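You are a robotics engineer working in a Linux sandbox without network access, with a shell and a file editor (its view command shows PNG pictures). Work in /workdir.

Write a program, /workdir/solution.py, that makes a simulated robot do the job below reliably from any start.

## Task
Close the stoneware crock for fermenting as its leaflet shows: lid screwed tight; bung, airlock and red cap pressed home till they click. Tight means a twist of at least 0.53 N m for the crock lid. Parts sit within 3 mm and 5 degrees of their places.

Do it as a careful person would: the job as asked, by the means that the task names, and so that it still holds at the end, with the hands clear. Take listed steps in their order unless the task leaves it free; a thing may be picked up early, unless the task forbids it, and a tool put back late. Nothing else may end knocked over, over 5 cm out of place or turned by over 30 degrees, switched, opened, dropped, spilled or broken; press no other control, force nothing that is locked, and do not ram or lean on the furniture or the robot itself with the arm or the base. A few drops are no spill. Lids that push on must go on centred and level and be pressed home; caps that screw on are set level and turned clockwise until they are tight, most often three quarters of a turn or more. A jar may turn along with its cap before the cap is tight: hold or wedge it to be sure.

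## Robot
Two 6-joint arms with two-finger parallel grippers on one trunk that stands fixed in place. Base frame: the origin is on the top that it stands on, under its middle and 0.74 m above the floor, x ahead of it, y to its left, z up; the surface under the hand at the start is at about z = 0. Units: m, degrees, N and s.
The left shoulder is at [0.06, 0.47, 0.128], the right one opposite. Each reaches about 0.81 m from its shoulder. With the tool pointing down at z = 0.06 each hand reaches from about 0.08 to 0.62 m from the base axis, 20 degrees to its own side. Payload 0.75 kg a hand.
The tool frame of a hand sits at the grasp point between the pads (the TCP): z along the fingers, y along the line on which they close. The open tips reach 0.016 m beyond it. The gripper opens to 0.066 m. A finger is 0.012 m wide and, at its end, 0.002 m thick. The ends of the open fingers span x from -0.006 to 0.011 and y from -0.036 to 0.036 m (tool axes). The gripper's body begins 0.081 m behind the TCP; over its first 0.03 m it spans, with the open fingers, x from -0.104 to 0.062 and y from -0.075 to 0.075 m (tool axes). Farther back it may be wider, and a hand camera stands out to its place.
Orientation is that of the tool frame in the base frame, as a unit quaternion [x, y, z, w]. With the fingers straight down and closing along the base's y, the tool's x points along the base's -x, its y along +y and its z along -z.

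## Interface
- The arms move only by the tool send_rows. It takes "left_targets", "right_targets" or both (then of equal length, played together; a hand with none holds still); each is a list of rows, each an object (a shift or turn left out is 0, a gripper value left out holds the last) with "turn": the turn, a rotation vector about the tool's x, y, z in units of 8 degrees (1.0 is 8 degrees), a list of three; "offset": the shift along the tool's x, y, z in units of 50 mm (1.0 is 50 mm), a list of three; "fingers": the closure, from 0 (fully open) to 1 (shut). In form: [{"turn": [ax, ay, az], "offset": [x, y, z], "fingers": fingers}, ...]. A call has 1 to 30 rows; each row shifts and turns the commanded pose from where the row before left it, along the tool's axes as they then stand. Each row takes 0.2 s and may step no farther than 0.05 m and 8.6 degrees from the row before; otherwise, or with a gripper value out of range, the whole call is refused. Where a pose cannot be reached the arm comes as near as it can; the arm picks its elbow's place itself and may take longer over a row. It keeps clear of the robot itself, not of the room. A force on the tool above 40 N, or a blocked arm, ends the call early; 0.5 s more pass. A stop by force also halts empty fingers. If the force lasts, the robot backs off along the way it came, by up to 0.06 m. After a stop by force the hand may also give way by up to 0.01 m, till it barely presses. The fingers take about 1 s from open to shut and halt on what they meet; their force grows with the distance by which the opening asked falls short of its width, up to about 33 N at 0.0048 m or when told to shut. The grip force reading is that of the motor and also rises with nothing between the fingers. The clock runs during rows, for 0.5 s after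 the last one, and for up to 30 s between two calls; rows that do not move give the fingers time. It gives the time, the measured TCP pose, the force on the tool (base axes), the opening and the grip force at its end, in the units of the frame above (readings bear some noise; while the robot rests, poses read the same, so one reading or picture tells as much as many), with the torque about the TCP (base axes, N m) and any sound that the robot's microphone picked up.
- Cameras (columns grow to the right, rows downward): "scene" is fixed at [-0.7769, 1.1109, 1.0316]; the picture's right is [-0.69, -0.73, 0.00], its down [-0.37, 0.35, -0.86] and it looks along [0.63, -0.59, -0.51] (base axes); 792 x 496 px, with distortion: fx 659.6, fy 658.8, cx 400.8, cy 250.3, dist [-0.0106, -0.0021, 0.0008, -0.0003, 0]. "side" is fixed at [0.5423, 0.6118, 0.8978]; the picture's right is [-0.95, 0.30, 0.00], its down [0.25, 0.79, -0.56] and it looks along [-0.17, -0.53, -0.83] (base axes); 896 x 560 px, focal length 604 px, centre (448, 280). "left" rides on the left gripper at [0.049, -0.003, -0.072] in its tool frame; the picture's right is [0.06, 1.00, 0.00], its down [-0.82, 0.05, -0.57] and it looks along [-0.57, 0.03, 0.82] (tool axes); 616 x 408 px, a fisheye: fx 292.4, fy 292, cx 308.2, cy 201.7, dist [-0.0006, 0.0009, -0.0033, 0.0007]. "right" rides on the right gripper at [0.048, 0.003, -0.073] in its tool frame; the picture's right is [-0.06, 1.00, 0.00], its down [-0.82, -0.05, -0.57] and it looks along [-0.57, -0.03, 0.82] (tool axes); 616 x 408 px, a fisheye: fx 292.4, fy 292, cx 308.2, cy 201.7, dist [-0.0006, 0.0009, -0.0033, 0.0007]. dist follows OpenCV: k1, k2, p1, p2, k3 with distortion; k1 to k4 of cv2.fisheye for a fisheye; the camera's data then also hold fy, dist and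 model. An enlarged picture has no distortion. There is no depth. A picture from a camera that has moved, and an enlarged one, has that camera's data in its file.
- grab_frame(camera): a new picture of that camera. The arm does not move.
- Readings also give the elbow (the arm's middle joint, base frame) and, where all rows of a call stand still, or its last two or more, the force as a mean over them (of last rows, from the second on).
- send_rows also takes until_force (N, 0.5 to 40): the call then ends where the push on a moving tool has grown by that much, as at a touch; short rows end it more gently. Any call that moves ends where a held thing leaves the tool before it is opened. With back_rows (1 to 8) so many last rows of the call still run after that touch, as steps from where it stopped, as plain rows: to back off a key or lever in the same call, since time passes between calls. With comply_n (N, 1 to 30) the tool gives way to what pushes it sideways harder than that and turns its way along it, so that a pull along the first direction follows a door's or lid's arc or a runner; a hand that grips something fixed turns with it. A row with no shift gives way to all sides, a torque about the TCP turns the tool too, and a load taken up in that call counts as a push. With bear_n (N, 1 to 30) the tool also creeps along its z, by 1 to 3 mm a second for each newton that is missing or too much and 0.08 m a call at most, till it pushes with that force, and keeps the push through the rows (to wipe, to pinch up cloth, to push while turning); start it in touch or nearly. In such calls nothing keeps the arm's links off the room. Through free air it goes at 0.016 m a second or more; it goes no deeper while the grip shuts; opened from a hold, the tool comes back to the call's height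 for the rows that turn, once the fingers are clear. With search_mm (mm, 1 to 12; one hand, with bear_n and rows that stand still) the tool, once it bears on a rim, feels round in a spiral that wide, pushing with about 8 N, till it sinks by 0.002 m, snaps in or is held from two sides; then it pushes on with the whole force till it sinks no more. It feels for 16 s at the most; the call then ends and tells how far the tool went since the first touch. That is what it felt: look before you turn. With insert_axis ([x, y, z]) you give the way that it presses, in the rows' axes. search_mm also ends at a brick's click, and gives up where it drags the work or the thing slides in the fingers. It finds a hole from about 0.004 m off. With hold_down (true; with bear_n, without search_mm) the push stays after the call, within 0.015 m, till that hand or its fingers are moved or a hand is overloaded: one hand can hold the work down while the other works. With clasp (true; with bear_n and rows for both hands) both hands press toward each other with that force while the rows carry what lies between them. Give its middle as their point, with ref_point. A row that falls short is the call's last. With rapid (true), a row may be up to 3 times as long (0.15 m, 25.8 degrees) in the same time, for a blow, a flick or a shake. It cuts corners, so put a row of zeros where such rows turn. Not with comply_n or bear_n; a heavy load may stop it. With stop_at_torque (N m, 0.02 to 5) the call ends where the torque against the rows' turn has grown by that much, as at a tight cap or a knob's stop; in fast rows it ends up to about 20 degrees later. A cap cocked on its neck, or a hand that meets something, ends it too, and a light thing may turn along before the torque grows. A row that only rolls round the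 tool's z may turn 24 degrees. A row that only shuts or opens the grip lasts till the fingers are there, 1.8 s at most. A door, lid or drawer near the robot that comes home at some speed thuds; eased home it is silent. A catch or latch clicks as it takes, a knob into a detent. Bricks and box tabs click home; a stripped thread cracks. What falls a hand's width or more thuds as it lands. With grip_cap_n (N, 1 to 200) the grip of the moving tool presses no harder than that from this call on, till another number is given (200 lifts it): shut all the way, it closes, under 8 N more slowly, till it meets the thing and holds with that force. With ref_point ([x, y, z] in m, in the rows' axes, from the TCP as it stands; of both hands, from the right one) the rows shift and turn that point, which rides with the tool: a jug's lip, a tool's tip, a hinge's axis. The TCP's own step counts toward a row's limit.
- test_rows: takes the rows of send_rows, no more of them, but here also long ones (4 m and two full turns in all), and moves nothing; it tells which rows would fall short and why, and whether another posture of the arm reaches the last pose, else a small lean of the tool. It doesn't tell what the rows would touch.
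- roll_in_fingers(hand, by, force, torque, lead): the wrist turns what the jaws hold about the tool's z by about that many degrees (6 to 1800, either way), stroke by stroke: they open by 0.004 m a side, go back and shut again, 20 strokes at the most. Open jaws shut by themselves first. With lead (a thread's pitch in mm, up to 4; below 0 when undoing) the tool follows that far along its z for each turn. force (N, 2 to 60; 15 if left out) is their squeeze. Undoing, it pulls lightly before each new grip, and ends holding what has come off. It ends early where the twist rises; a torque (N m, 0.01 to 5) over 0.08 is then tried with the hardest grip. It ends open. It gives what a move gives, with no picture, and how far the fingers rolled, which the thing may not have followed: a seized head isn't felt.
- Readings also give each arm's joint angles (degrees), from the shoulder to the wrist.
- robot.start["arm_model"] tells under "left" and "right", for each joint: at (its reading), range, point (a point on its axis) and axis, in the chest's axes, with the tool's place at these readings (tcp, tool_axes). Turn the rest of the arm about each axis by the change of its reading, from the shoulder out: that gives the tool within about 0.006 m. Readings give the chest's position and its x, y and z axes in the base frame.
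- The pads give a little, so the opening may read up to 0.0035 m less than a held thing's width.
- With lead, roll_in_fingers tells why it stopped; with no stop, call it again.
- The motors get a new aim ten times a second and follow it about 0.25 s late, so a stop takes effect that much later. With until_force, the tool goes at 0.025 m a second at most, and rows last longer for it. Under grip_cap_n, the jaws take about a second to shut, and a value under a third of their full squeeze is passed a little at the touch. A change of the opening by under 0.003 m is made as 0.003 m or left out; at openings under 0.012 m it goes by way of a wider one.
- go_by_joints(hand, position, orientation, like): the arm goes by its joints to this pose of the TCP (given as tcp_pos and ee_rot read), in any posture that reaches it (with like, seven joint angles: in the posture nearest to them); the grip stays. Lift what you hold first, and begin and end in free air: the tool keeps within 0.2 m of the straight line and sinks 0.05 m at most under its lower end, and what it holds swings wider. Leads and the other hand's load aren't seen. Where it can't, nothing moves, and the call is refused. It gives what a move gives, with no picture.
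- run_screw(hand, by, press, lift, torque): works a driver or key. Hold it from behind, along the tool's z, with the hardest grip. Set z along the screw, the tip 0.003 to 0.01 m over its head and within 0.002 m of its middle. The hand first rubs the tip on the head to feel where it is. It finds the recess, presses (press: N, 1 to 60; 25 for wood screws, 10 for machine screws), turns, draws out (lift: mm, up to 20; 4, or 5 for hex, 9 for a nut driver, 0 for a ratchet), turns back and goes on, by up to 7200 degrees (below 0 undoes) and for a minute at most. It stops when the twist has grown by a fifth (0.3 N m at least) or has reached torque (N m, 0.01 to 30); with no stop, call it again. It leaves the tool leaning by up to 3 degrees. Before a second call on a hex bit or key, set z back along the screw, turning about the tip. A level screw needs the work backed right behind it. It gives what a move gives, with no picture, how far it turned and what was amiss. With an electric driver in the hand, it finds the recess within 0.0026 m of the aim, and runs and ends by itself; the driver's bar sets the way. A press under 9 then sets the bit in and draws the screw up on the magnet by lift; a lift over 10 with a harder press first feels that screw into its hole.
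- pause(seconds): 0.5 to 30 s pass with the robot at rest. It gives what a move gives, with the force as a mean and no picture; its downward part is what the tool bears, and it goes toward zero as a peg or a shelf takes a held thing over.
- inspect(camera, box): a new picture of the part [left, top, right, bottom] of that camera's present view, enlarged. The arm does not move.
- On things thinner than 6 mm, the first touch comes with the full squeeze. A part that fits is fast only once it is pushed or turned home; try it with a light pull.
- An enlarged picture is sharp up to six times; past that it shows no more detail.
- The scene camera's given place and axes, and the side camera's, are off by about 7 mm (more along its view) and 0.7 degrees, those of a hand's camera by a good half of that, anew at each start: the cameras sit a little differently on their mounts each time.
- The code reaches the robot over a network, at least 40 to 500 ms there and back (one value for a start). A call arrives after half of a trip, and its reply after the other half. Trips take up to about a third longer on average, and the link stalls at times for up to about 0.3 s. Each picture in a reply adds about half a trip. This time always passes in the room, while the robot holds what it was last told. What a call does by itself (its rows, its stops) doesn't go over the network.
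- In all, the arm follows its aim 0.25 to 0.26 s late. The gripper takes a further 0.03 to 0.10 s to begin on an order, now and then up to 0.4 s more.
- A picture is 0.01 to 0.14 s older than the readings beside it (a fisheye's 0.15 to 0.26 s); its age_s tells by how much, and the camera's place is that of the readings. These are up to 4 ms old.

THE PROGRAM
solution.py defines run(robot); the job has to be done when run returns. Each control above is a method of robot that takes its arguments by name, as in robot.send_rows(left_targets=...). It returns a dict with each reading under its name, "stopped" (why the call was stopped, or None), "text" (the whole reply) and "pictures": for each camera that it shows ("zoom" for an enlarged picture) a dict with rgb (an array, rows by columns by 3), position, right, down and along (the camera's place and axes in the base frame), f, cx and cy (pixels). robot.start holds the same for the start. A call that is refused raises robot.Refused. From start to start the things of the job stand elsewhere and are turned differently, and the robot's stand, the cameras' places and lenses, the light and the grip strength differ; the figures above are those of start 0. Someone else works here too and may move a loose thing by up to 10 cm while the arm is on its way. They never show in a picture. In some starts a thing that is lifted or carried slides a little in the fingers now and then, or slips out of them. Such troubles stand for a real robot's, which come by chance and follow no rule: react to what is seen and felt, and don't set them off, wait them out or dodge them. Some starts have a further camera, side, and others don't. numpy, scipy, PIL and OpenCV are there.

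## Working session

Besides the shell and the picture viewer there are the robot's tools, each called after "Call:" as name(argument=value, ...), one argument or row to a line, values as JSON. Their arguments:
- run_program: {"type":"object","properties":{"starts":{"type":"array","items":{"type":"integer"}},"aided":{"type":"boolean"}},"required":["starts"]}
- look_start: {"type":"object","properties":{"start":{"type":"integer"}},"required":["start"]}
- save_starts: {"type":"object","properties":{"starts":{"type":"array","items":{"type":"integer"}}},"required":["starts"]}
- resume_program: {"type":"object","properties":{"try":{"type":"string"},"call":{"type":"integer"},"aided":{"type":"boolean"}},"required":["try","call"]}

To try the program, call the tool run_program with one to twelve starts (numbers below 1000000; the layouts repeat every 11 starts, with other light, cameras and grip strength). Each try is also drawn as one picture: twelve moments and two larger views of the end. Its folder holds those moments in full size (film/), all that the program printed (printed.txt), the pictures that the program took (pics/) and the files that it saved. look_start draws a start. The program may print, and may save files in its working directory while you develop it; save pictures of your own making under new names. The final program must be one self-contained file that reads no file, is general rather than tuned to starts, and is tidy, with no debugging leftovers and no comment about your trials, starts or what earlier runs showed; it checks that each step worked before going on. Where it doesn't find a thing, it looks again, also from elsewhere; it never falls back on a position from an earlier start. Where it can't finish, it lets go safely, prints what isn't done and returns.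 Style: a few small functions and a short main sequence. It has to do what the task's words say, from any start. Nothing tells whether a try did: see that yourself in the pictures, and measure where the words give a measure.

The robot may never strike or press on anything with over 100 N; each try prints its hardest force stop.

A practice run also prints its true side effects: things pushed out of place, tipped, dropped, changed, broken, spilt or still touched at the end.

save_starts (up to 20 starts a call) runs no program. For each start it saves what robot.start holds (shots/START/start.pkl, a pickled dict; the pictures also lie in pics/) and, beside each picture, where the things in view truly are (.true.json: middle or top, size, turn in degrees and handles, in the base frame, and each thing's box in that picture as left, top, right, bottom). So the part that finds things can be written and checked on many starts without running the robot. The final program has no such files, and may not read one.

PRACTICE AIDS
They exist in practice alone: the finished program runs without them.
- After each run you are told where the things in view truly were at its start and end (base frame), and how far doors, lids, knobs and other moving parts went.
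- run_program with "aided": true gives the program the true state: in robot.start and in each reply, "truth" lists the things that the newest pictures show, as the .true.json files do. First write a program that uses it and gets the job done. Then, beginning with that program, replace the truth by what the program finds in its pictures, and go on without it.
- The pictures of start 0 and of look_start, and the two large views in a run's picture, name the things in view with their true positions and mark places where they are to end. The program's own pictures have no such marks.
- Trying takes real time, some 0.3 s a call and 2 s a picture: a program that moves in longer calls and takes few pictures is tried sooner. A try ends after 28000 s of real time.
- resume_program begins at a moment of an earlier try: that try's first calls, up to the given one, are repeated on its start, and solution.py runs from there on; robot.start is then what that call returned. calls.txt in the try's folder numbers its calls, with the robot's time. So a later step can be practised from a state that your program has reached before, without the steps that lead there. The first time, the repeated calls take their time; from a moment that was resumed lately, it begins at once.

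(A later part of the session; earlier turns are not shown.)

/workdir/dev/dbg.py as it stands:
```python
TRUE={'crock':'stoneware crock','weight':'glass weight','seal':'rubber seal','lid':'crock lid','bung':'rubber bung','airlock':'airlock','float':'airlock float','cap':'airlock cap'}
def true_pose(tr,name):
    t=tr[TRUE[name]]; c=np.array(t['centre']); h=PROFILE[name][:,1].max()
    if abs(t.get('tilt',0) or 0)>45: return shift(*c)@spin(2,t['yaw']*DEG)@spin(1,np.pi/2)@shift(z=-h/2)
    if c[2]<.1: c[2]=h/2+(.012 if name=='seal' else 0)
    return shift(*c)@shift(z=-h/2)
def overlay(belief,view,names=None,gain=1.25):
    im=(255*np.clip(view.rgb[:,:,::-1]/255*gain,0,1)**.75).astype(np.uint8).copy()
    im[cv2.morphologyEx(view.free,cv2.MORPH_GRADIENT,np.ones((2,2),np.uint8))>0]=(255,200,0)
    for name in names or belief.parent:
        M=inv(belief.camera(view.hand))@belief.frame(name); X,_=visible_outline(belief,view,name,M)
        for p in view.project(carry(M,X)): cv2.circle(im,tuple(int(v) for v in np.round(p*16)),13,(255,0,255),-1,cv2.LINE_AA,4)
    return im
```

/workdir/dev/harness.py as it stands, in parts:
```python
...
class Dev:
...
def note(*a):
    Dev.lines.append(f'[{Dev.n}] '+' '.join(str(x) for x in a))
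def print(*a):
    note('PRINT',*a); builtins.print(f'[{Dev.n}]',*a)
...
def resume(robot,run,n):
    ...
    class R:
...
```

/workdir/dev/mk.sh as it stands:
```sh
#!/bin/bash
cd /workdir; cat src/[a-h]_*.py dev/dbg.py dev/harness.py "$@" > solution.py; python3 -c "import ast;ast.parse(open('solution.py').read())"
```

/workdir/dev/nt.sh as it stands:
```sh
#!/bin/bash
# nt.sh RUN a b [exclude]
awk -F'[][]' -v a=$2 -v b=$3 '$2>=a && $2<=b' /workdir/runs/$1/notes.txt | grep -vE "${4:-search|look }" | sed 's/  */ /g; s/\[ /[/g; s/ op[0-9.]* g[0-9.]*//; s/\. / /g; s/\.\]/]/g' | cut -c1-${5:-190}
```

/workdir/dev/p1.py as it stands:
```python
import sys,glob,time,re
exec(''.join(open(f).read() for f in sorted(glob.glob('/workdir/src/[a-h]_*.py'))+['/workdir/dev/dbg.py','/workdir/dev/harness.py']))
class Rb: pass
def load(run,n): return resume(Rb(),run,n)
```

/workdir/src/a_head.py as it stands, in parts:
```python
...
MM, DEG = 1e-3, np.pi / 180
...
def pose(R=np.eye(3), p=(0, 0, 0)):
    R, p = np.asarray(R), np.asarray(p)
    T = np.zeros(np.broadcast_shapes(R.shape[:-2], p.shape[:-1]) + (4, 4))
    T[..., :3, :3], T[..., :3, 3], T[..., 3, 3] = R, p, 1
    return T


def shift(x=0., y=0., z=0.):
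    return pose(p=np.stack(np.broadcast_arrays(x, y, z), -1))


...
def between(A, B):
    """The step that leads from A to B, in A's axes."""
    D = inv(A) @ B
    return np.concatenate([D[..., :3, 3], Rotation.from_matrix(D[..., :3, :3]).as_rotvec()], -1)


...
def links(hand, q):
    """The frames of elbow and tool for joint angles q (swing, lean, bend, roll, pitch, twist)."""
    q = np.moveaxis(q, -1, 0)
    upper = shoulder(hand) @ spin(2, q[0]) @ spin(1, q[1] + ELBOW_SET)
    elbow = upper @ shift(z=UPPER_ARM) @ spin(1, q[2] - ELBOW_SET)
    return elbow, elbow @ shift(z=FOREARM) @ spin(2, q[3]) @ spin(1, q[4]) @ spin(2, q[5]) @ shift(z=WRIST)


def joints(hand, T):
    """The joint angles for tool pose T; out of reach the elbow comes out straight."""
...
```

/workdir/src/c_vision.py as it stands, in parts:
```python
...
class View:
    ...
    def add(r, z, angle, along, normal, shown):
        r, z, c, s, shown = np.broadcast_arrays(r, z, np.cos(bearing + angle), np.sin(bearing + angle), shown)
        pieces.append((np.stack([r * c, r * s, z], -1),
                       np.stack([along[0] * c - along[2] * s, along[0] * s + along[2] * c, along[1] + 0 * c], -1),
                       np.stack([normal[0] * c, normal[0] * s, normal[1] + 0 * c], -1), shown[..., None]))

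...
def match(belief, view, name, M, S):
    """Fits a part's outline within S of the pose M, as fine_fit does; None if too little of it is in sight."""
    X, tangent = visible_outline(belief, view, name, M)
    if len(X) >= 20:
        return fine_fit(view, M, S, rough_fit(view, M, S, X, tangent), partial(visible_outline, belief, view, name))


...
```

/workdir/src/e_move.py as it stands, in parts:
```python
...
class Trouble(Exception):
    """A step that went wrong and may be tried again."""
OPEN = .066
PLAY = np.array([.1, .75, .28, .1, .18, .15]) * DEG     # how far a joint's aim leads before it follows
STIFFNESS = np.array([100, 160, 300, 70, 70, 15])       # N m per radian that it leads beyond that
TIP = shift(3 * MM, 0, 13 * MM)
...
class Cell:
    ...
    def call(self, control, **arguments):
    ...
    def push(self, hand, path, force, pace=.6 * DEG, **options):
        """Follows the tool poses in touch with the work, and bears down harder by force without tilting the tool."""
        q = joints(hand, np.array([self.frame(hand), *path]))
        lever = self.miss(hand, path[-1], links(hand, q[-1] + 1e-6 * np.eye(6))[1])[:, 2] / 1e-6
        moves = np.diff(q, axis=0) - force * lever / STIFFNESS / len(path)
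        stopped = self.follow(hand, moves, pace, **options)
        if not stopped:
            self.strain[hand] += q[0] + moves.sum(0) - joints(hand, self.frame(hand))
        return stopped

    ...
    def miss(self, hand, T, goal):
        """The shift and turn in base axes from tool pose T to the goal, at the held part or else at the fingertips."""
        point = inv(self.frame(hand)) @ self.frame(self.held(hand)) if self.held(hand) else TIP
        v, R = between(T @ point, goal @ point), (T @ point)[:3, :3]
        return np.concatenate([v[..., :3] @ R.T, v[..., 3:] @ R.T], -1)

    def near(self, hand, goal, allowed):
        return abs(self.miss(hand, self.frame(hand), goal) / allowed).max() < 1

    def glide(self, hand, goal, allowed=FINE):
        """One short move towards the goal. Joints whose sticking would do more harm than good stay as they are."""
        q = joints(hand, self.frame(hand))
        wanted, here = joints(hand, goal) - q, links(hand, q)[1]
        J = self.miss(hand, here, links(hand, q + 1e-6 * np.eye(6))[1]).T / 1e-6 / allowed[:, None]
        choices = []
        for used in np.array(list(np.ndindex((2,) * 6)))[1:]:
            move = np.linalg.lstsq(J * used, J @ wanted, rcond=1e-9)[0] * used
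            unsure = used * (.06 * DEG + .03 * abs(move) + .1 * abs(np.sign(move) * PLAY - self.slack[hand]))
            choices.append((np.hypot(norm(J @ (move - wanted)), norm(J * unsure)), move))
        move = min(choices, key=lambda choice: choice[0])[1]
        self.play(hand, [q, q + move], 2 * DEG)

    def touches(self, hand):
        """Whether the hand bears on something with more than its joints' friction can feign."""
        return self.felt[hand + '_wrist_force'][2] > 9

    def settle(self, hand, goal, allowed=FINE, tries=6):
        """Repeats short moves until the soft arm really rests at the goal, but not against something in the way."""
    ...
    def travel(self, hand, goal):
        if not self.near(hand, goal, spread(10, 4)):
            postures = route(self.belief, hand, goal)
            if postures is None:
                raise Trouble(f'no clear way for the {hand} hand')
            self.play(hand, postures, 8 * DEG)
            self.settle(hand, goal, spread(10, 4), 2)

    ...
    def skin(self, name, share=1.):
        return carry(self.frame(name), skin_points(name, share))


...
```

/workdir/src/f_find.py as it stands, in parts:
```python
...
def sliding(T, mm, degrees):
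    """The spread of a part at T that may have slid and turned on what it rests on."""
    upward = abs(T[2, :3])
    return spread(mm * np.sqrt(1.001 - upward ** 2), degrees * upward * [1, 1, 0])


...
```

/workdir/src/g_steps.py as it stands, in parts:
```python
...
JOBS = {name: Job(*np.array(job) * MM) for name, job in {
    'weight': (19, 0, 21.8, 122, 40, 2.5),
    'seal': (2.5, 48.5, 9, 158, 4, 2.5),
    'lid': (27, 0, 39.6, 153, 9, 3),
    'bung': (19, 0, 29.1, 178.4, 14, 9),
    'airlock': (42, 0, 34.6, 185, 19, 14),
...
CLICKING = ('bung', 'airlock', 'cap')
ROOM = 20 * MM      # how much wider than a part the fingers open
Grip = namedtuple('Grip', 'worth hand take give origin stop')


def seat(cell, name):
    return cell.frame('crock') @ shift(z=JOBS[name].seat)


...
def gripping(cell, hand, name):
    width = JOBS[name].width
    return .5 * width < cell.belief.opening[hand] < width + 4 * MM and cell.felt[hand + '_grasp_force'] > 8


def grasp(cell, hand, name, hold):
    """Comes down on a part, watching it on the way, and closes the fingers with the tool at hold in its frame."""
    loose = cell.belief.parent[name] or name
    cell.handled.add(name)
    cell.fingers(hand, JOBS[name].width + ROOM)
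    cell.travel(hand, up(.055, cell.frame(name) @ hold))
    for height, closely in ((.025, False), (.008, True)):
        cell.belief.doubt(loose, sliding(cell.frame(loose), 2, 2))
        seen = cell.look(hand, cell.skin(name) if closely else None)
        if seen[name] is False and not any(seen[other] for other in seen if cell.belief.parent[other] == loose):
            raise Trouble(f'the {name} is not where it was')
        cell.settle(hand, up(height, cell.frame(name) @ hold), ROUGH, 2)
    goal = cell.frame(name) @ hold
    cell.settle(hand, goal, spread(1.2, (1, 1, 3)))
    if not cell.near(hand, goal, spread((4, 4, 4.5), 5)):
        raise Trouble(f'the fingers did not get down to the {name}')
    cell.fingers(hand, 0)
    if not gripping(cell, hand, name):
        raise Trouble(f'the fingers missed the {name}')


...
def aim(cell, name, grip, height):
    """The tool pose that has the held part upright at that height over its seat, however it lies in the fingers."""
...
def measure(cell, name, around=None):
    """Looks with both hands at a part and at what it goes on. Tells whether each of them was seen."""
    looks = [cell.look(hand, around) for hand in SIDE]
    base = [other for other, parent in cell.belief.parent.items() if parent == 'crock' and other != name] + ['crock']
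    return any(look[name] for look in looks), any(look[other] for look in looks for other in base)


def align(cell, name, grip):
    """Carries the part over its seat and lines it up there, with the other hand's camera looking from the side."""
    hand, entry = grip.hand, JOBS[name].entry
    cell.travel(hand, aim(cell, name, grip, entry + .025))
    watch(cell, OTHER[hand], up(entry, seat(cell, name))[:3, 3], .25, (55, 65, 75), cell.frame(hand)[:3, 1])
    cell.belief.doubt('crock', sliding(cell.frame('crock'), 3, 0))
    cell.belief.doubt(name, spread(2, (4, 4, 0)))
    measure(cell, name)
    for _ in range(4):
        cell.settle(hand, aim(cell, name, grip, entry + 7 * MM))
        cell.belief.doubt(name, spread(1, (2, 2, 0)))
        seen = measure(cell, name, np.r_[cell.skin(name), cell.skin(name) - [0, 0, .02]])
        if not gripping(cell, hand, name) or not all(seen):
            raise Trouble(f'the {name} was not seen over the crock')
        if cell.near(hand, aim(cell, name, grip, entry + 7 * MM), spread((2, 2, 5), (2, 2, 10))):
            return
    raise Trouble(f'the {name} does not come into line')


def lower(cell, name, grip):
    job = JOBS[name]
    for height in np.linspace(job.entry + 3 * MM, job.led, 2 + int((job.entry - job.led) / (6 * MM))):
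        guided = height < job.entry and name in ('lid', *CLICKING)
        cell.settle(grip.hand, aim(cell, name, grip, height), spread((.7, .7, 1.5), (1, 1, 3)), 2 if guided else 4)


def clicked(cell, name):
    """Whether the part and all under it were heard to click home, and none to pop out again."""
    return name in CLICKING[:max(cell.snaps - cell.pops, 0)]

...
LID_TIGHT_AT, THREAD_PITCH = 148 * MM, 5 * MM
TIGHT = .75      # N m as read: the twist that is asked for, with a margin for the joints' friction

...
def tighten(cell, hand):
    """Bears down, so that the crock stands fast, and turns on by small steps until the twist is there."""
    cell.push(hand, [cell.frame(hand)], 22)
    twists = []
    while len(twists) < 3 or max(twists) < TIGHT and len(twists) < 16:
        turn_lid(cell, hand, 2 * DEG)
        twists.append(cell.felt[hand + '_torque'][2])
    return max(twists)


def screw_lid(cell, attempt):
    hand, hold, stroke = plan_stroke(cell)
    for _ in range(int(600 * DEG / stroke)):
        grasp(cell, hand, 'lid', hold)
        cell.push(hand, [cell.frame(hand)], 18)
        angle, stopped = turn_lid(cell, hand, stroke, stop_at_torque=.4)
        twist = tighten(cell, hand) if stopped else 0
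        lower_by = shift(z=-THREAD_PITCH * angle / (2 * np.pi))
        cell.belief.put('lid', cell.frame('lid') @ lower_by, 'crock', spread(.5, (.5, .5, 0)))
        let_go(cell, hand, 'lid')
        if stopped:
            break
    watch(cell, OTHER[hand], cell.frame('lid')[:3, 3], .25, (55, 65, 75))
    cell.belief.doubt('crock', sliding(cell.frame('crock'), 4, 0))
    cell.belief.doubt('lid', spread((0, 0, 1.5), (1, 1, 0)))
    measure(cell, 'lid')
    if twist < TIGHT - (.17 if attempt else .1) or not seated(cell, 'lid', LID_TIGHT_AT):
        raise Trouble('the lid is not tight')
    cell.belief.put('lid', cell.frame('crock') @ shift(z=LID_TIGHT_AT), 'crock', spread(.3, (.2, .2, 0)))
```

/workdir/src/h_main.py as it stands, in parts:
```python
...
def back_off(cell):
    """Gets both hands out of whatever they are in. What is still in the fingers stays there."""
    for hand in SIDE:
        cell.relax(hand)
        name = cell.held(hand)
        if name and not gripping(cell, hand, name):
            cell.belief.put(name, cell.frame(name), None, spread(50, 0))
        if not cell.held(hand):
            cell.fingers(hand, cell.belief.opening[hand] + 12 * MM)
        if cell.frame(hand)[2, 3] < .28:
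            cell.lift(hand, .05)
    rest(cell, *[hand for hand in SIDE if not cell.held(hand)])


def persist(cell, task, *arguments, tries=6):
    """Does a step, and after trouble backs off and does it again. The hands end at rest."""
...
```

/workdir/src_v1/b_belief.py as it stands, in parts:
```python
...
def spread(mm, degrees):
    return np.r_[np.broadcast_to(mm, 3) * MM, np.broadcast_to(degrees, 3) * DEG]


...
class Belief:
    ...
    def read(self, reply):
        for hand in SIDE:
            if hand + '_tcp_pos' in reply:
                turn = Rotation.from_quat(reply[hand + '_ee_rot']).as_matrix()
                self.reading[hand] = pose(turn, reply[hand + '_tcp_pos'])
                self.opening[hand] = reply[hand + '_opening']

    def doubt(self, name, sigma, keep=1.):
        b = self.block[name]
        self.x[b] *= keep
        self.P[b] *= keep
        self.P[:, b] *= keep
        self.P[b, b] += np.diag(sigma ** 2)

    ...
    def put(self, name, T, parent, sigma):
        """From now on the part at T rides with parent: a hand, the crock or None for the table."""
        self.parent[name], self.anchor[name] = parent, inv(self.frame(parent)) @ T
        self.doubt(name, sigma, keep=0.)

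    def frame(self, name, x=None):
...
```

```bash
cd /workdir && cat > /tmp/h.py <<'EOF'
exec(open('/workdir/dev/p1.py').read())
np.set_printoptions(precision=2)
rows=[]
for d in sorted(glob.glob('/workdir/runs/029_*')+glob.glob('/workdir/runs/034_*')+glob.glob('/workdir/runs/035_*')):
    N=open(d+'/notes.txt').read(); log=pickle.load(open(d+'/log.pkl','rb'))
    spans=[]; a=None
    for l in N.split('\n'):
        m=re.match(r'\[(\d+)\] (take|align|lower) .*true (\w+)',l)
        if m and m[2]=='take': a=int(m[1])
        if m and a and (m[2]=='align' or m[2]=='lower' and m[3]=='float'): spans.append((a,int(m[1]),m[3])); a=int(m[1])
    if '035' in d: spans=[(391,len(log)-1,'float')]
    for a,b,name in spans:
        for n in range(a+1,b+1):
            c,kw,r=log[n]
            if c!='send_rows': continue
            h='left' if 'left_targets' in kw else 'right'
            T=pose(Rotation.from_quat(r[h+'_ee_rot']).as_matrix(),r[h+'_tcp_pos']); q=joints(h,T)
            here=links(h,q)[1]; v=between(here,links(h,q+1e-6*np.eye(6))[1])/1e-6; R=here[:3,:3]; J=np.c_[v[:,:3]@R.T,v[:,3:]@R.T]
            w=inv(J)[2]; rows.append((r[h+'_wrist_force'][2],abs(w)@(PLAY*STIFFNESS),q[2]/DEG,int(d[-2:]),*abs(w)))
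A=np.array(rows); builtins.print(len(A),'Fz>9',(A[:,0]>9).sum(),'max',A[:,0].max())
for lo,hi in ((0,6),(6,7),(7,8),(8,9),(9,10),(10,12),(12,15),(15,99)):
    s=A[(A[:,1]>=lo)&(A[:,1]<hi)]
    if len(s): builtins.print(lo,hi,len(s),'Fz pct',np.percentile(s[:,0],[1,50,90,99,100]),'ratio max',(s[:,0]/s[:,1]).max().round(2),'bend',s[:,2].mean().round())
for k in np.unique(A[:,3]): s=A[A[:,3]==k]; builtins.print(int(k),(s[:,0]/s[:,1]).max().round(2),s[:,0].max(),end=' | ')
EOF
python3 /tmp/h.py
```

```text
1548 Fz>9 11 max 9.9
0 6 216 Fz pct [-4.67 -0.1   3.55  4.65  4.8 ] ratio max 0.84 bend 84.0
6 7 186 Fz pct [-6.64 -0.35  3.6   4.62  5.4 ] ratio max 0.86 bend 69.0
7 8 185 Fz pct [-6.43  0.4   4.2   5.16  5.6 ] ratio max 0.76 bend 66.0
8 9 218 Fz pct [-7.48  0.9   4.5   6.17  6.7 ] ratio max 0.77 bend 76.0
9 10 142 Fz pct [-7.82  2.15  5.8   6.9   6.9 ] ratio max 0.73 bend 61.0
10 12 285 Fz pct [-8.86  0.    6.6   7.82  8.  ] ratio max 0.72 bend 57.0
12 15 232 Fz pct [-9.44  3.95  8.59  9.47  9.9 ] ratio max 0.7 bend 52.0
15 99 84 Fz pct [-12.02  -6.2    6.4    9.37   9.7 ] ratio max 0.65 bend 45.0
28 0.76 7.9 | 29 0.81 5.0 | 30 0.67 7.8 | 31 0.69 7.4 | 32 0.65 7.7 | 33 0.74 5.1 | 34 0.76 8.3 | 35 0.7 8.4 | 36 0.64 5.8 | 37 0.77 7.3 | 38 0.56 4.8 | 39 0.74 7.7 | 40 0.7 6.1 | 41 0.64 8.0 | 42 0.86 9.1 | 43 0.63 7.5 | 44 0.59 6.0 | 45 0.75 8.1 | 46 0.7 9.9 | 47 0.71 5.4 | 48 0.72 7.0 | 49 0.61 5.3 | 50 0.73 7.9 | 51 0.81 6.7 | 
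```

```bash
cd /workdir && python3 - <<'EOF'
def sub(path, old, new):
    s=open(path).read(); assert s.count(old)==1,(path,old,s.count(old)); open(path,'w').write(s.replace(old,new))
sub('src/e_move.py','''        lever = self.miss(hand, path[-1], links(hand, q[-1] + 1e-6 * np.eye(6))[1])[:, 2] / 1e-6
        moves = np.diff(q, axis=0) - force * lever / STIFFNESS / len(path)
''','''        moves = np.diff(q, axis=0) - force * self.levers(hand, q[-1])[:, 2] / STIFFNESS / len(path)
''')
sub('src/e_move.py','''        wanted, here = joints(hand, goal) - q, links(hand, q)[1]
        J = self.miss(hand, here, links(hand, q + 1e-6 * np.eye(6))[1]).T / 1e-6 / allowed[:, None]
        choices = []
''','''        wanted, J, choices = joints(hand, goal) - q, (self.levers(hand, q) / allowed).T, []
''')
sub('src/e_move.py','''    def near(self''','''    def levers(self, hand, q):
        """That shift and turn for a radian of each joint."""
        return self.miss(hand, links(hand, q)[1], links(hand, q + 1e-6 * np.eye(6))[1]) / 1e-6

    def near(self''')
sub('src/e_move.py','''        return self.felt[hand + '_wrist_force'][2] > 9
''','''        feigned = abs(inv(self.levers(hand, joints(hand, self.frame(hand))))[2]) @ (PLAY * STIFFNESS)
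        return self.felt[hand + '_wrist_force'][2] > np.clip(feigned, 9, 14)
''')
sub('src/g_steps.py','''def lower(cell, name, grip):
    job = JOBS[name]
    for height in np.linspace(job.entry + 3 * MM, job.led, 2 + int((job.entry - job.led) / (6 * MM))):
        guided = height < job.entry and name in ('lid', *CLICKING)
        cell.settle(grip.hand, aim(cell, name, grip, height), spread((.7, .7, 1.5), (1, 1, 3)), 2 if guided else 4)
''','''def lower(cell, name, grip):
    """Leads the part down by short steps. One that its seat does not guide ends up centred with care."""
    job = JOBS[name]
    for height in np.linspace(job.entry + 3 * MM, job.led, 2 + int((job.entry - job.led) / (6 * MM))):
        guided = height < job.entry and name in ('lid', *CLICKING)
        tries = 2 if guided else 9 if height == job.led else 4
        cell.settle(grip.hand, aim(cell, name, grip, height), spread((.7, .7, 2), (.7, .7, 6)), tries)
    if not cell.near(grip.hand, aim(cell, name, grip, job.led), spread((5, 5, 8), 10)):
        raise Trouble(f'the {name} does not go in')
''')
EOF
python3 - <<'EOF'
import re,glob,collections,numpy as np
np.set_printoptions(precision=1,suppress=True)
J={'weight':(122+16.5,2.5),'seal':(158+2.75,2.5),'lid':(153+22,3),'bung':(178.4+12.65,9),'airlock':(185+37,14),'float':(213.5+15,31),'cap':(256,6)}
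S=collections.defaultdict(list)
for f in glob.glob('/workdir/runs/02[89]*/notes.txt')+glob.glob('/workdir/runs/034*/notes.txt'):
    for m in re.finditer(r'lower bel\[(.*?)\] tilt\[(.*?)\] \| true (\w+)\[(.*?)\] t(\d+).*?F\[(.*?)\]',open(f).read()):
        b=np.array(m[1].split(),float); t=np.array(m[4].split(),float); S[m[3]].append((b[2]-sum(J[m[3]]),t[2]-sum(J[m[3]]),np.hypot(*t[:2]),float(m[5]),float(m[6].split()[2])))
for k,v in S.items(): v=np.array(v); print(k,len(v),'min',v.min(0),'mean',v.mean(0),'max',v.max(0))
EOF
```

```text
weight 30 min [-2. -2.  0.  0. -4.] mean [-0.1 -0.3  0.7  1.5  1.8] max [ 5.5  2.   2.2  6.  10.3]
seal 30 min [-2.8 -2.2  0.   0.  -4.1] mean [-0.2 -0.4  1.2  0.8  2.3] max [ 1.7  1.8  2.2  2.  12.4]
lid 30 min [-2.1 -3.   0.   0.  -4.5] mean [-0.3 -1.5  0.8  1.1  4.4] max [ 1.6  1.   2.   3.  13.8]
bung 30 min [-3.5 -4.1  0.   0.  -4.9] mean [-0.4 -0.7  0.9  1.   3.3] max [ 1.6  1.9  2.2  2.  11.7]
airlock 30 min [-3.1 -2.   0.   0.  -2.1] mean [0.1 1.1 1.2 0.9 1.7] max [2.6 3.  2.8 3.  7.2]
float 30 min [-8.8 -7.5  0.   0.  -6.7] mean [-2.7 -2.1  0.9  1.3  3. ] max [2.4 2.5 2.2 3.  7.2]
cap 30 min [-2.7 -2.   0.   0.  -5.4] mean [-0.5  0.6  0.7  1.   3.5] max [ 1.1  2.   2.2  2.  10.2]
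```

```bash
cd /workdir && cat > /tmp/t.py <<'EOF'
exec(open('/workdir/dev/p1.py').read())
np.set_printoptions(precision=2)
out=[]
for d in sorted(glob.glob('/workdir/runs/02[89]_*')+glob.glob('/workdir/runs/034_*')):
    N=open(d+'/notes.txt').read(); log=pickle.load(open(d+'/log.pkl','rb')); rows=[]
    for m in re.finditer(r'\[(\d+)\] turn_lid (\S+) (\w+) lid\[.*?\] t\d+ y(\S+) crock\[(.*?)\] t\d+ y(\S+)',N):
        n=int(m[1]); c,kw,r=log[n]; h='left' if 'left_targets' in kw else 'right'
        T=pose(Rotation.from_quat(r[h+'_ee_rot']).as_matrix(),r[h+'_tcp_pos']); q=joints(h,T)
        here=links(h,q)[1]; v=between(here,links(h,q+1e-6*np.eye(6))[1])/1e-6; R=here[:3,:3]
        axis=(T@TIP@shift(-.0015))[:3,3]; arm=T[:3,3]-axis
        W=v[:,3:]@R.T; J=np.c_[v[:,:3]@R.T+np.cross(W,-arm),W]
        F=np.array(r[h+'_wrist_force']); M=np.array(r[h+'_torque']); Mz=(M+np.cross(arm,F))[2]
        rows.append((M[2],Mz,abs(inv(J)[5])@(PLAY*STIFFNESS),np.arccos(-R[2,2])/DEG,float(m[2]),(float(m[4])-float(m[6]))%360))
    A=np.array(rows); k=A[:,0].argmax(); free=A[A[:,4]>40]
    out.append((A[k,1]-.8*A[k,2],d[-11:],A[k,:4],free[:,1].mean()))
for o in sorted(out)[:14]: builtins.print(f'{o[0]:.2f}',o[1],o[2],f'free {o[3]:.2f}')
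EOF
python3 /tmp/t.py
```

```text
-0.12 034_start41 [ 0.76  0.78  1.13 16.12] free 0.01
-0.03 034_start45 [ 0.76  0.78  1.01 14.69] free -0.02
0.07 034_start40 [ 0.81  0.83  0.95 25.27] free 0.24
0.13 028_start18 [ 0.98  1.    1.09 24.65] free 0.23
0.20 028_start19 [ 0.77  0.78  0.72 14.13] free 0.22
0.21 029_start33 [ 0.85  0.87  0.83 24.14] free 0.19
0.21 034_start46 [ 0.79  0.8   0.74 10.43] free 0.02
0.23 029_start30 [ 0.95  0.97  0.92 14.49] free 0.35
0.24 034_start51 [ 0.8   0.81  0.72 24.43] free 0.23
0.25 029_start35 [ 0.77  0.77  0.66 10.65] free -0.01
0.25 029_start36 [0.71 0.71 0.58 8.95] free 0.05
0.30 028_start20 [0.79 0.8  0.63 8.96] free 0.05
0.31 034_start47 [0.77 0.77 0.58 8.68] free 0.06
0.34 029_start34 [ 0.75  0.76  0.52 10.78] free 0.23
```

```bash
cd /workdir && cat > /tmp/t.py <<'EOF'
exec(open('/workdir/dev/p1.py').read())
np.set_printoptions(precision=2)
free=[]; air=[]
def rates(h,r):
    T=pose(Rotation.from_quat(r[h+'_ee_rot']).as_matrix(),r[h+'_tcp_pos']); q=joints(h,T)
    here=links(h,q)[1]; v=between(here,links(h,q+1e-6*np.eye(6))[1])/1e-6; R=here[:3,:3]
    return inv(np.c_[v[:,:3]@R.T,v[:,3:]@R.T]),q,T
for d in sorted(glob.glob('/workdir/runs/02[89]_*')+glob.glob('/workdir/runs/034_*')):
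    N=open(d+'/notes.txt').read(); log=pickle.load(open(d+'/log.pkl','rb'))
    for m in re.finditer(r'\[(\d+)\] turn_lid (\S+) (\w+) ',N):
        n=int(m[1]); c,kw,r=log[n]; h='left' if 'left_targets' in kw else 'right'
        if m[3]=='False' and float(m[2])>40:
            Ji,q,T=rates(h,r); free.append((r[h+'_torque'][2],abs(Ji[5])@(PLAY*STIFFNESS),*abs(Ji[5])))
    for n in range(2,30):
        c,kw,r=log[n]
        if c=='send_rows':
            h='left' if 'left_targets' in kw else 'right'; Ji,q,T=rates(h,r); air.append(inv(Ji)@np.r_[r[h+'_wrist_force'],r[h+'_torque']])
A=np.array(free); A=A[np.argsort(A[:,1])]
for s in np.array_split(A,6): builtins.print(len(s),'bound',s[:,1].mean().round(2),'read',s[:,0].mean().round(2),s[:,0].std().round(2),'rates',s[:,2:].mean(0))
builtins.print('joint torque in air, pct of abs',np.percentile(abs(np.array(air)),[50,90,99],axis=0),PLAY*STIFFNESS)
EOF
python3 /tmp/t.py; grep "turn_lid" runs/034_start41/notes.txt | cut -c1-160
```

```text
18 bound 0.44 read 0.16 0.07 rates [0.02 0.08 0.13 0.05 0.15 1.01]
18 bound 0.83 read 0.2 0.1 rates [0.07 0.15 0.25 0.21 0.3  1.07]
17 bound 1.06 read 0.19 0.02 rates [0.13 0.19 0.31 0.39 0.39 1.14]
17 bound 1.23 read 0.22 0.03 rates [0.1  0.23 0.37 0.28 0.47 1.06]
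17 bound 1.37 read 0.22 0.03 rates [0.13 0.26 0.41 0.33 0.53 1.07]
17 bound 1.46 read 0.24 0.02 rates [0.12 0.28 0.45 0.31 0.56 1.04]
joint torque in air, pct of abs [[0.14 0.4  2.39 0.11 1.57 0.02]
 [0.34 1.07 3.17 0.26 2.06 0.05]
 [0.61 1.49 3.65 0.35 2.32 0.06]] [0.17 2.09 1.47 0.12 0.22 0.04]
[221] turn_lid 129 False lid[  0.   0. 173.] t0 y130 crock[312.  46.  81.] t0 y-92 F[-0.5  1.2  6.6] M[-55. -54.  21.] op40.7 g32.9
[236] turn_lid 129 False lid[  0.   0. 172.] t0 y0 crock[312.  46.  81.] t0 y-92 F[-1.9  2.5  5.7] M[-63. -72.  20.] op39.8 g33.1
[250] turn_lid 127 True lid[  0.   0. 170.] t0 y-118 crock[312.  46.  81.] t0 y-92 F[ 5.5 -5.6  6.5] M[ 35.  50. -36.] op39.8 g29.4
[252] turn_lid 0 False lid[  0.   0. 170.] t0 y-118 crock[312.  46.  81.] t0 y-92 F[-1.5  1.9 24.4] M[-20. -12.  36.] op39.8 g29.4
[253] turn_lid 1 False lid[  0.   0. 170.] t0 y-118 crock[312.  46.  81.] t0 y-92 F[-5.4  5.1 18.6] M[-26. -30.  53.] op39.8 g29.5
[254] turn_lid 2 False lid[  0.   0. 170.] t0 y-119 crock[312.  46.  81.] t0 y-92 F[-7.   7.8 18.3] M[-55. -70.  62.] op40.0 g29.3
[255] turn_lid 1 False lid[  0.   0. 170.] t0 y-119 crock[312.  46.  81.] t0 y-92 F[-5.5  4.4 17.9] M[-41. -44.  64.] op39.8 g29.9
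[256] turn_lid 2 False lid[  0.   0. 170.] t0 y-119 crock[312.  46.  81.] t0 y-92 F[-5.4  5.3 19.7] M[-32. -60.  76.] op40.0 g30.1
```

```bash
cd /workdir && cat runs/*/notes.txt | grep "heard:" | sed 's/.*heard: //' | sort | uniq -c; python3 - <<'EOF'
def sub(path, old, new):
    s=open(path).read(); assert s.count(old)==1,(path,old,s.count(old)); open(path,'w').write(s.replace(old,new))
sub('src/g_steps.py','''            raise Trouble(f'the {name} is not where it was')''','''            cell.belief.doubt(loose, sliding(cell.frame(loose), ASTRAY, 0))
            raise Trouble(f'the {name} is not where it was')''')
sub('src/g_steps.py','''ROOM = 20 * MM      # how much wider than a part the fingers open
''','''ROOM = 20 * MM      # how much wider than a part the fingers open
ASTRAY = 50         # mm: how far off a thing may be that is not seen in its place
''')
sub('src/g_steps.py','''    measure(cell, name)
    for _ in range(4):
        cell.settle(hand, aim(cell, name, grip, entry + 7 * MM))
        cell.belief.doubt(name, spread(1, (2, 2, 0)))
        seen = measure(cell, name, np.r_[cell.skin(name), cell.skin(name) - [0, 0, .02]])
        if not gripping(cell, hand, name) or not all(seen):
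''','''    if not measure(cell, name)[1]:
        cell.belief.doubt('crock', sliding(cell.frame('crock'), ASTRAY, 0))
        measure(cell, name)
        cell.travel(hand, aim(cell, name, grip, entry + .025))
    for _ in range(4):
        cell.settle(hand, aim(cell, name, grip, entry + 7 * MM))
        cell.belief.doubt(name, spread(1, (2, 2, 0)))
        seen = measure(cell, name, np.r_[cell.skin(name), cell.skin(name) - [0, 0, .02]])
        if not gripping(cell, hand, name) or not all(seen):
''')
sub('src/h_main.py','''            cell.belief.put(name, cell.frame(name), None, spread(50, 0))
''','''            if norm((cell.frame(name) - seat(cell, name))[:2, 3]) < .03:
                cell.belief.put(name, seat(cell, name), 'crock', spread(4, (5, 5, 0)))
            else:
                cell.belief.put(name, cell.frame(name), None, spread(ASTRAY, 0))
''')
sub('src/g_steps.py','''TIGHT = .75      # N m as read: the twist that is asked for, with a margin for the joints' friction''','''FIRM, TIGHT = .8, .66      # N m as read, with the joints' friction in it: the twist aimed at, and the least that does''')
sub('src/g_steps.py','max(twists) < TIGHT and','max(twists) < FIRM and')
sub('src/g_steps.py','twist < TIGHT - (.17 if attempt else .1) or','twist < TIGHT - .02 * attempt or')
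EOF
cat > dev/e21.py <<'EOF'
RUN,CALL='029_start30',38
def displace(cell,dx,dy):
    b=cell.belief; b.anchor['crock']=shift(dx,dy)@b.anchor['crock']; note('DISPLACED',dx,dy)
_lower=lower; once=set()
def lower(cell,name,grip):
    if name in ('weight','lid','cap','airlock') and name not in once:
        once.add(name); h=grip.hand; cell.robot.send_rows(**{h+'_targets':[{'fingers':1-(JOBS[name].width+.012)/OPEN},{},{}]}); Dev.n+=1; Dev.log.append(Dev.log[-1]); cell.call('pause',seconds=1); raise Trouble('test drop')
    _lower(cell,name,grip)
def main(robot):
    cell=resume(robot,RUN,CALL)
    for k,task in enumerate(((put_on,'weight'),(put_on,'seal'),(put_on,'lid'),(screw_lid,),(put_on,'bung'),(press_home,'bung'),(put_on,'airlock'),(press_home,'airlock'),(put_on,'float'),(put_on,'cap'),(press_home,'cap'))):
        if k in (1,4,8): displace(cell,*[(.05,-.06),(-.04,.08),(.0,.07)][k//4])
        persist(cell,*task)
EOF
dev/mk.sh dev/e21.py
```

```text
     15 pop
    137 snap
      7 snap, pop
      1 thud
```

Call:
resume_program(
  try="029_start30",
  call=38,
  aided=true,
)

```text
start 30: the program ran to its end; ended at 1025 s after 594 calls; force stops 0; side effects: none; picture: runs/036_start30/film.png
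truly, at the start (base frame, m): stoneware crock middle [0.312, 0.045, 0.081], turned -92.0 degrees; glass weight middle [0.249, 0.194, 0.017], turned -98.0 degrees; rubber seal middle [0.388, 0.24, 0.015], turned -104.0 degrees; airlock float middle [0.158, 0.14, 0.015], turned 23.0 degrees; crock lid middle [0.378, -0.191, 0.022], turned -152.0 degrees; rubber bung middle [0.176, -0.17, 0.013], turned -153.0 degrees; airlock middle [0.17, -0.086, 0.017], turned -18.0 degrees; airlock cap middle [0.193, -0.333, 0.006], turned -103.0 degrees; airlock holder middle [0.25, -0.18, 0.013], turned -90.0 degrees; seal rest middle [0.388, 0.24, 0.006], turned -104.0 degrees; fermenting crock leaflet middle [0.582, 0.296, 0.133], turned -91.0 degrees; light switch rocker middle [0.684, 0.15, 0.453], turned to 7.0 degrees (shut -7.0, open 7.0)
truly, at the end (base frame, m): stoneware crock middle [0.312, 0.046, 0.081], turned -91.0 degrees; glass weight middle [0.311, 0.045, 0.139], turned -138.0 degrees; airlock float middle [0.311, 0.046, 0.228], turned 37.0 degrees; crock lid middle [0.312, 0.046, 0.17], turned 165.0 degrees; rubber bung middle [0.312, 0.046, 0.191], turned -121.0 degrees; airlock middle [0.312, 0.046, 0.222], turned -146.0 degrees; airlock cap middle [0.312, 0.046, 0.256], turned 178.0 degrees; airlock holder middle [0.25, -0.18, 0.013], turned -90.0 degrees; seal rest middle [0.384, 0.242, 0.006], turned -104.0 degrees; lemon quarter middle [0.171, -0.625, 0.019], turned -38.0 degrees; lemon quarter middle [0.074, -0.62, 0.019], turned -55.0 degrees; lemon board middle [0.12, -0.655, 0.005], turned -90.0 degrees; fermenting crock leaflet middle [0.582, 0.296, 0.133], turned -91.0 degrees; lemon quarter middle [0.163, -0.7, 0.019], turned -63.0 degrees
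truly, parts that move: light switch rocker turns from -7 (shut) to 7 (open) degrees: 7 at the start, 7 to 7 on the way, 7 at the end
[69] Trouble: test drop.
[159] Trouble: test drop.
[352] Trouble: test drop.
[412] Trouble: the float was not seen over the crock.
[439] Trouble: the float does not go in.
[463] Trouble: the float does not go in.
[496] Trouble: the float does not come into line.
[612] Trouble: test drop.
```

```bash
cd /workdir; wc -l src/*.py; cat dev/mk.sh; dev/nt.sh 036_start30 395 530 xxx 170
```

```text
  141 src/a_head.py
   88 src/b_belief.py
  284 src/c_vision.py
   81 src/d_plan.py
  184 src/e_move.py
   80 src/f_find.py
  354 src/g_steps.py
   60 src/h_main.py
 1272 total
#!/bin/bash
cd /workdir; cat src/[a-h]_*.py dev/dbg.py dev/harness.py "$@" > solution.py; python3 -c "import ast;ast.parse(open('solution.py').read())"
[396] look left float:0.98
[396] take bel[-153.9 23.9 60.2] tilt[0.5 -0.8] | true float[-155 95 62] t1 y23 F[-0.1 -2.1 -5.9] M[-17 -9 -3]
[401] look left lid!:0.21 bung!:0.29 airlock!:0.29 float:0.91
[402] look right lid!:0.11 bung!:0.21 airlock!:0.27 float:0.92
[403] look left lid!:0.24 bung!:0.48 airlock:0.65 float:0.93
[404] look right lid!:0.17 bung!:0.17 airlock!:0.22 float:0.85
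[411] look left zoom lid!:0.16 bung!:0.26 airlock!:0.15 float:0.83
[412] look right zoom airlock!:0.25 float:0.81
[412] PRINT Trouble: the float was not seen over the crock.
[417] look left lid!:0.12 bung!:0.27 airlock!:0.33 float:0.93
[418] look right lid!:0.24 bung!:0.21 airlock!:0.25 float:0.92
[419] look left lid:0.58 bung!:0.48 airlock:0.60 float:0.93
[420] look right lid:0.71 bung:0.52 airlock:0.50 float:0.92
[420] TIGHT GOAL left -2.8
[429] look left zoom lid:0.71 bung!:0.46 airlock:0.71 float:0.83
[430] look right zoom lid!:0.43 bung:0.87 airlock:0.54 float:0.92
[430] align bel[-2 0.5 285.1] tilt[0.7 -0.8] | true float[-1 0 286] t1 y36 F[-2.7 5.4 -3.1] M[-11 -11 1]
[439] PRINT Trouble: the float does not go in.
[446] look left lid:0.55 bung:0.52 airlock:0.64 float:0.90
[447] look right lid:0.63 bung!:0.49 airlock:0.55 float:0.96
[453] look left zoom lid:0.75 bung:0.57 airlock:0.67 float:0.84
[454] look right zoom lid:0.57 bung:0.65 airlock:0.57 float:0.84
[454] align bel[-0.8 -0.3 283.1] tilt[-0.2 -0.2] | true float[0 0 284] t1 y36 F[-2.3 2.6 -0.9] M[-18 -5 -1]
[463] PRINT Trouble: the float does not go in.
[469] look left lid:0.56 bung!:0.33 airlock:0.65 float:0.85
[470] look right lid:0.67 bung!:0.43 airlock!:0.45 float:0.99
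[474] look left zoom lid:0.70 bung!:0.48 airlock:0.89 float:0.66
[475] look right zoom lid:0.53 bung:0.77 airlock:0.57 float!:0.40
[483] look left zoom lid:0.70 bung!:0.50 airlock:0.72 float:0.88
[484] look right zoom lid!:0.46 bung:0.87 airlock:0.54 float:0.80
[489] look left zoom lid:0.64 bung:0.69 airlock:0.66 float:0.90
[490] look right zoom lid!:0.49 airlock:0.56 float:0.87
[495] look left zoom lid:0.65 bung:0.66 airlock:0.62 float:0.90
[496] look right zoom lid:0.51 bung:0.87 airlock:0.54 float:0.87
[496] PRINT Trouble: the float does not come into line.
[502] look left lid:0.51 bung:0.52 airlock:0.68 float:0.94
[503] look right lid:0.60 bung!:0.46 airlock:0.56 float:0.84
[508] look left zoom lid:0.77 bung:0.68 airlock:0.75 float:0.90
[509] look right zoom airlock:0.62 float:0.87
[515] look left zoom lid:0.74 bung:0.64 airlock:0.76 float:0.89
[516] look right zoom airlock:0.63 float:0.89
[524] look left zoom lid:0.74 bung:0.64 airlock:0.72 float:0.87
[525] look right zoom lid:0.55 bung:0.79 airlock:0.62 float:0.88
[525] align bel[-0.8 -1.1 282.1] tilt[-0.2 -0.6] | true float[0 -1 284] t1 y35 F[8 -14.6 8 ] M[11 16 -3]
```

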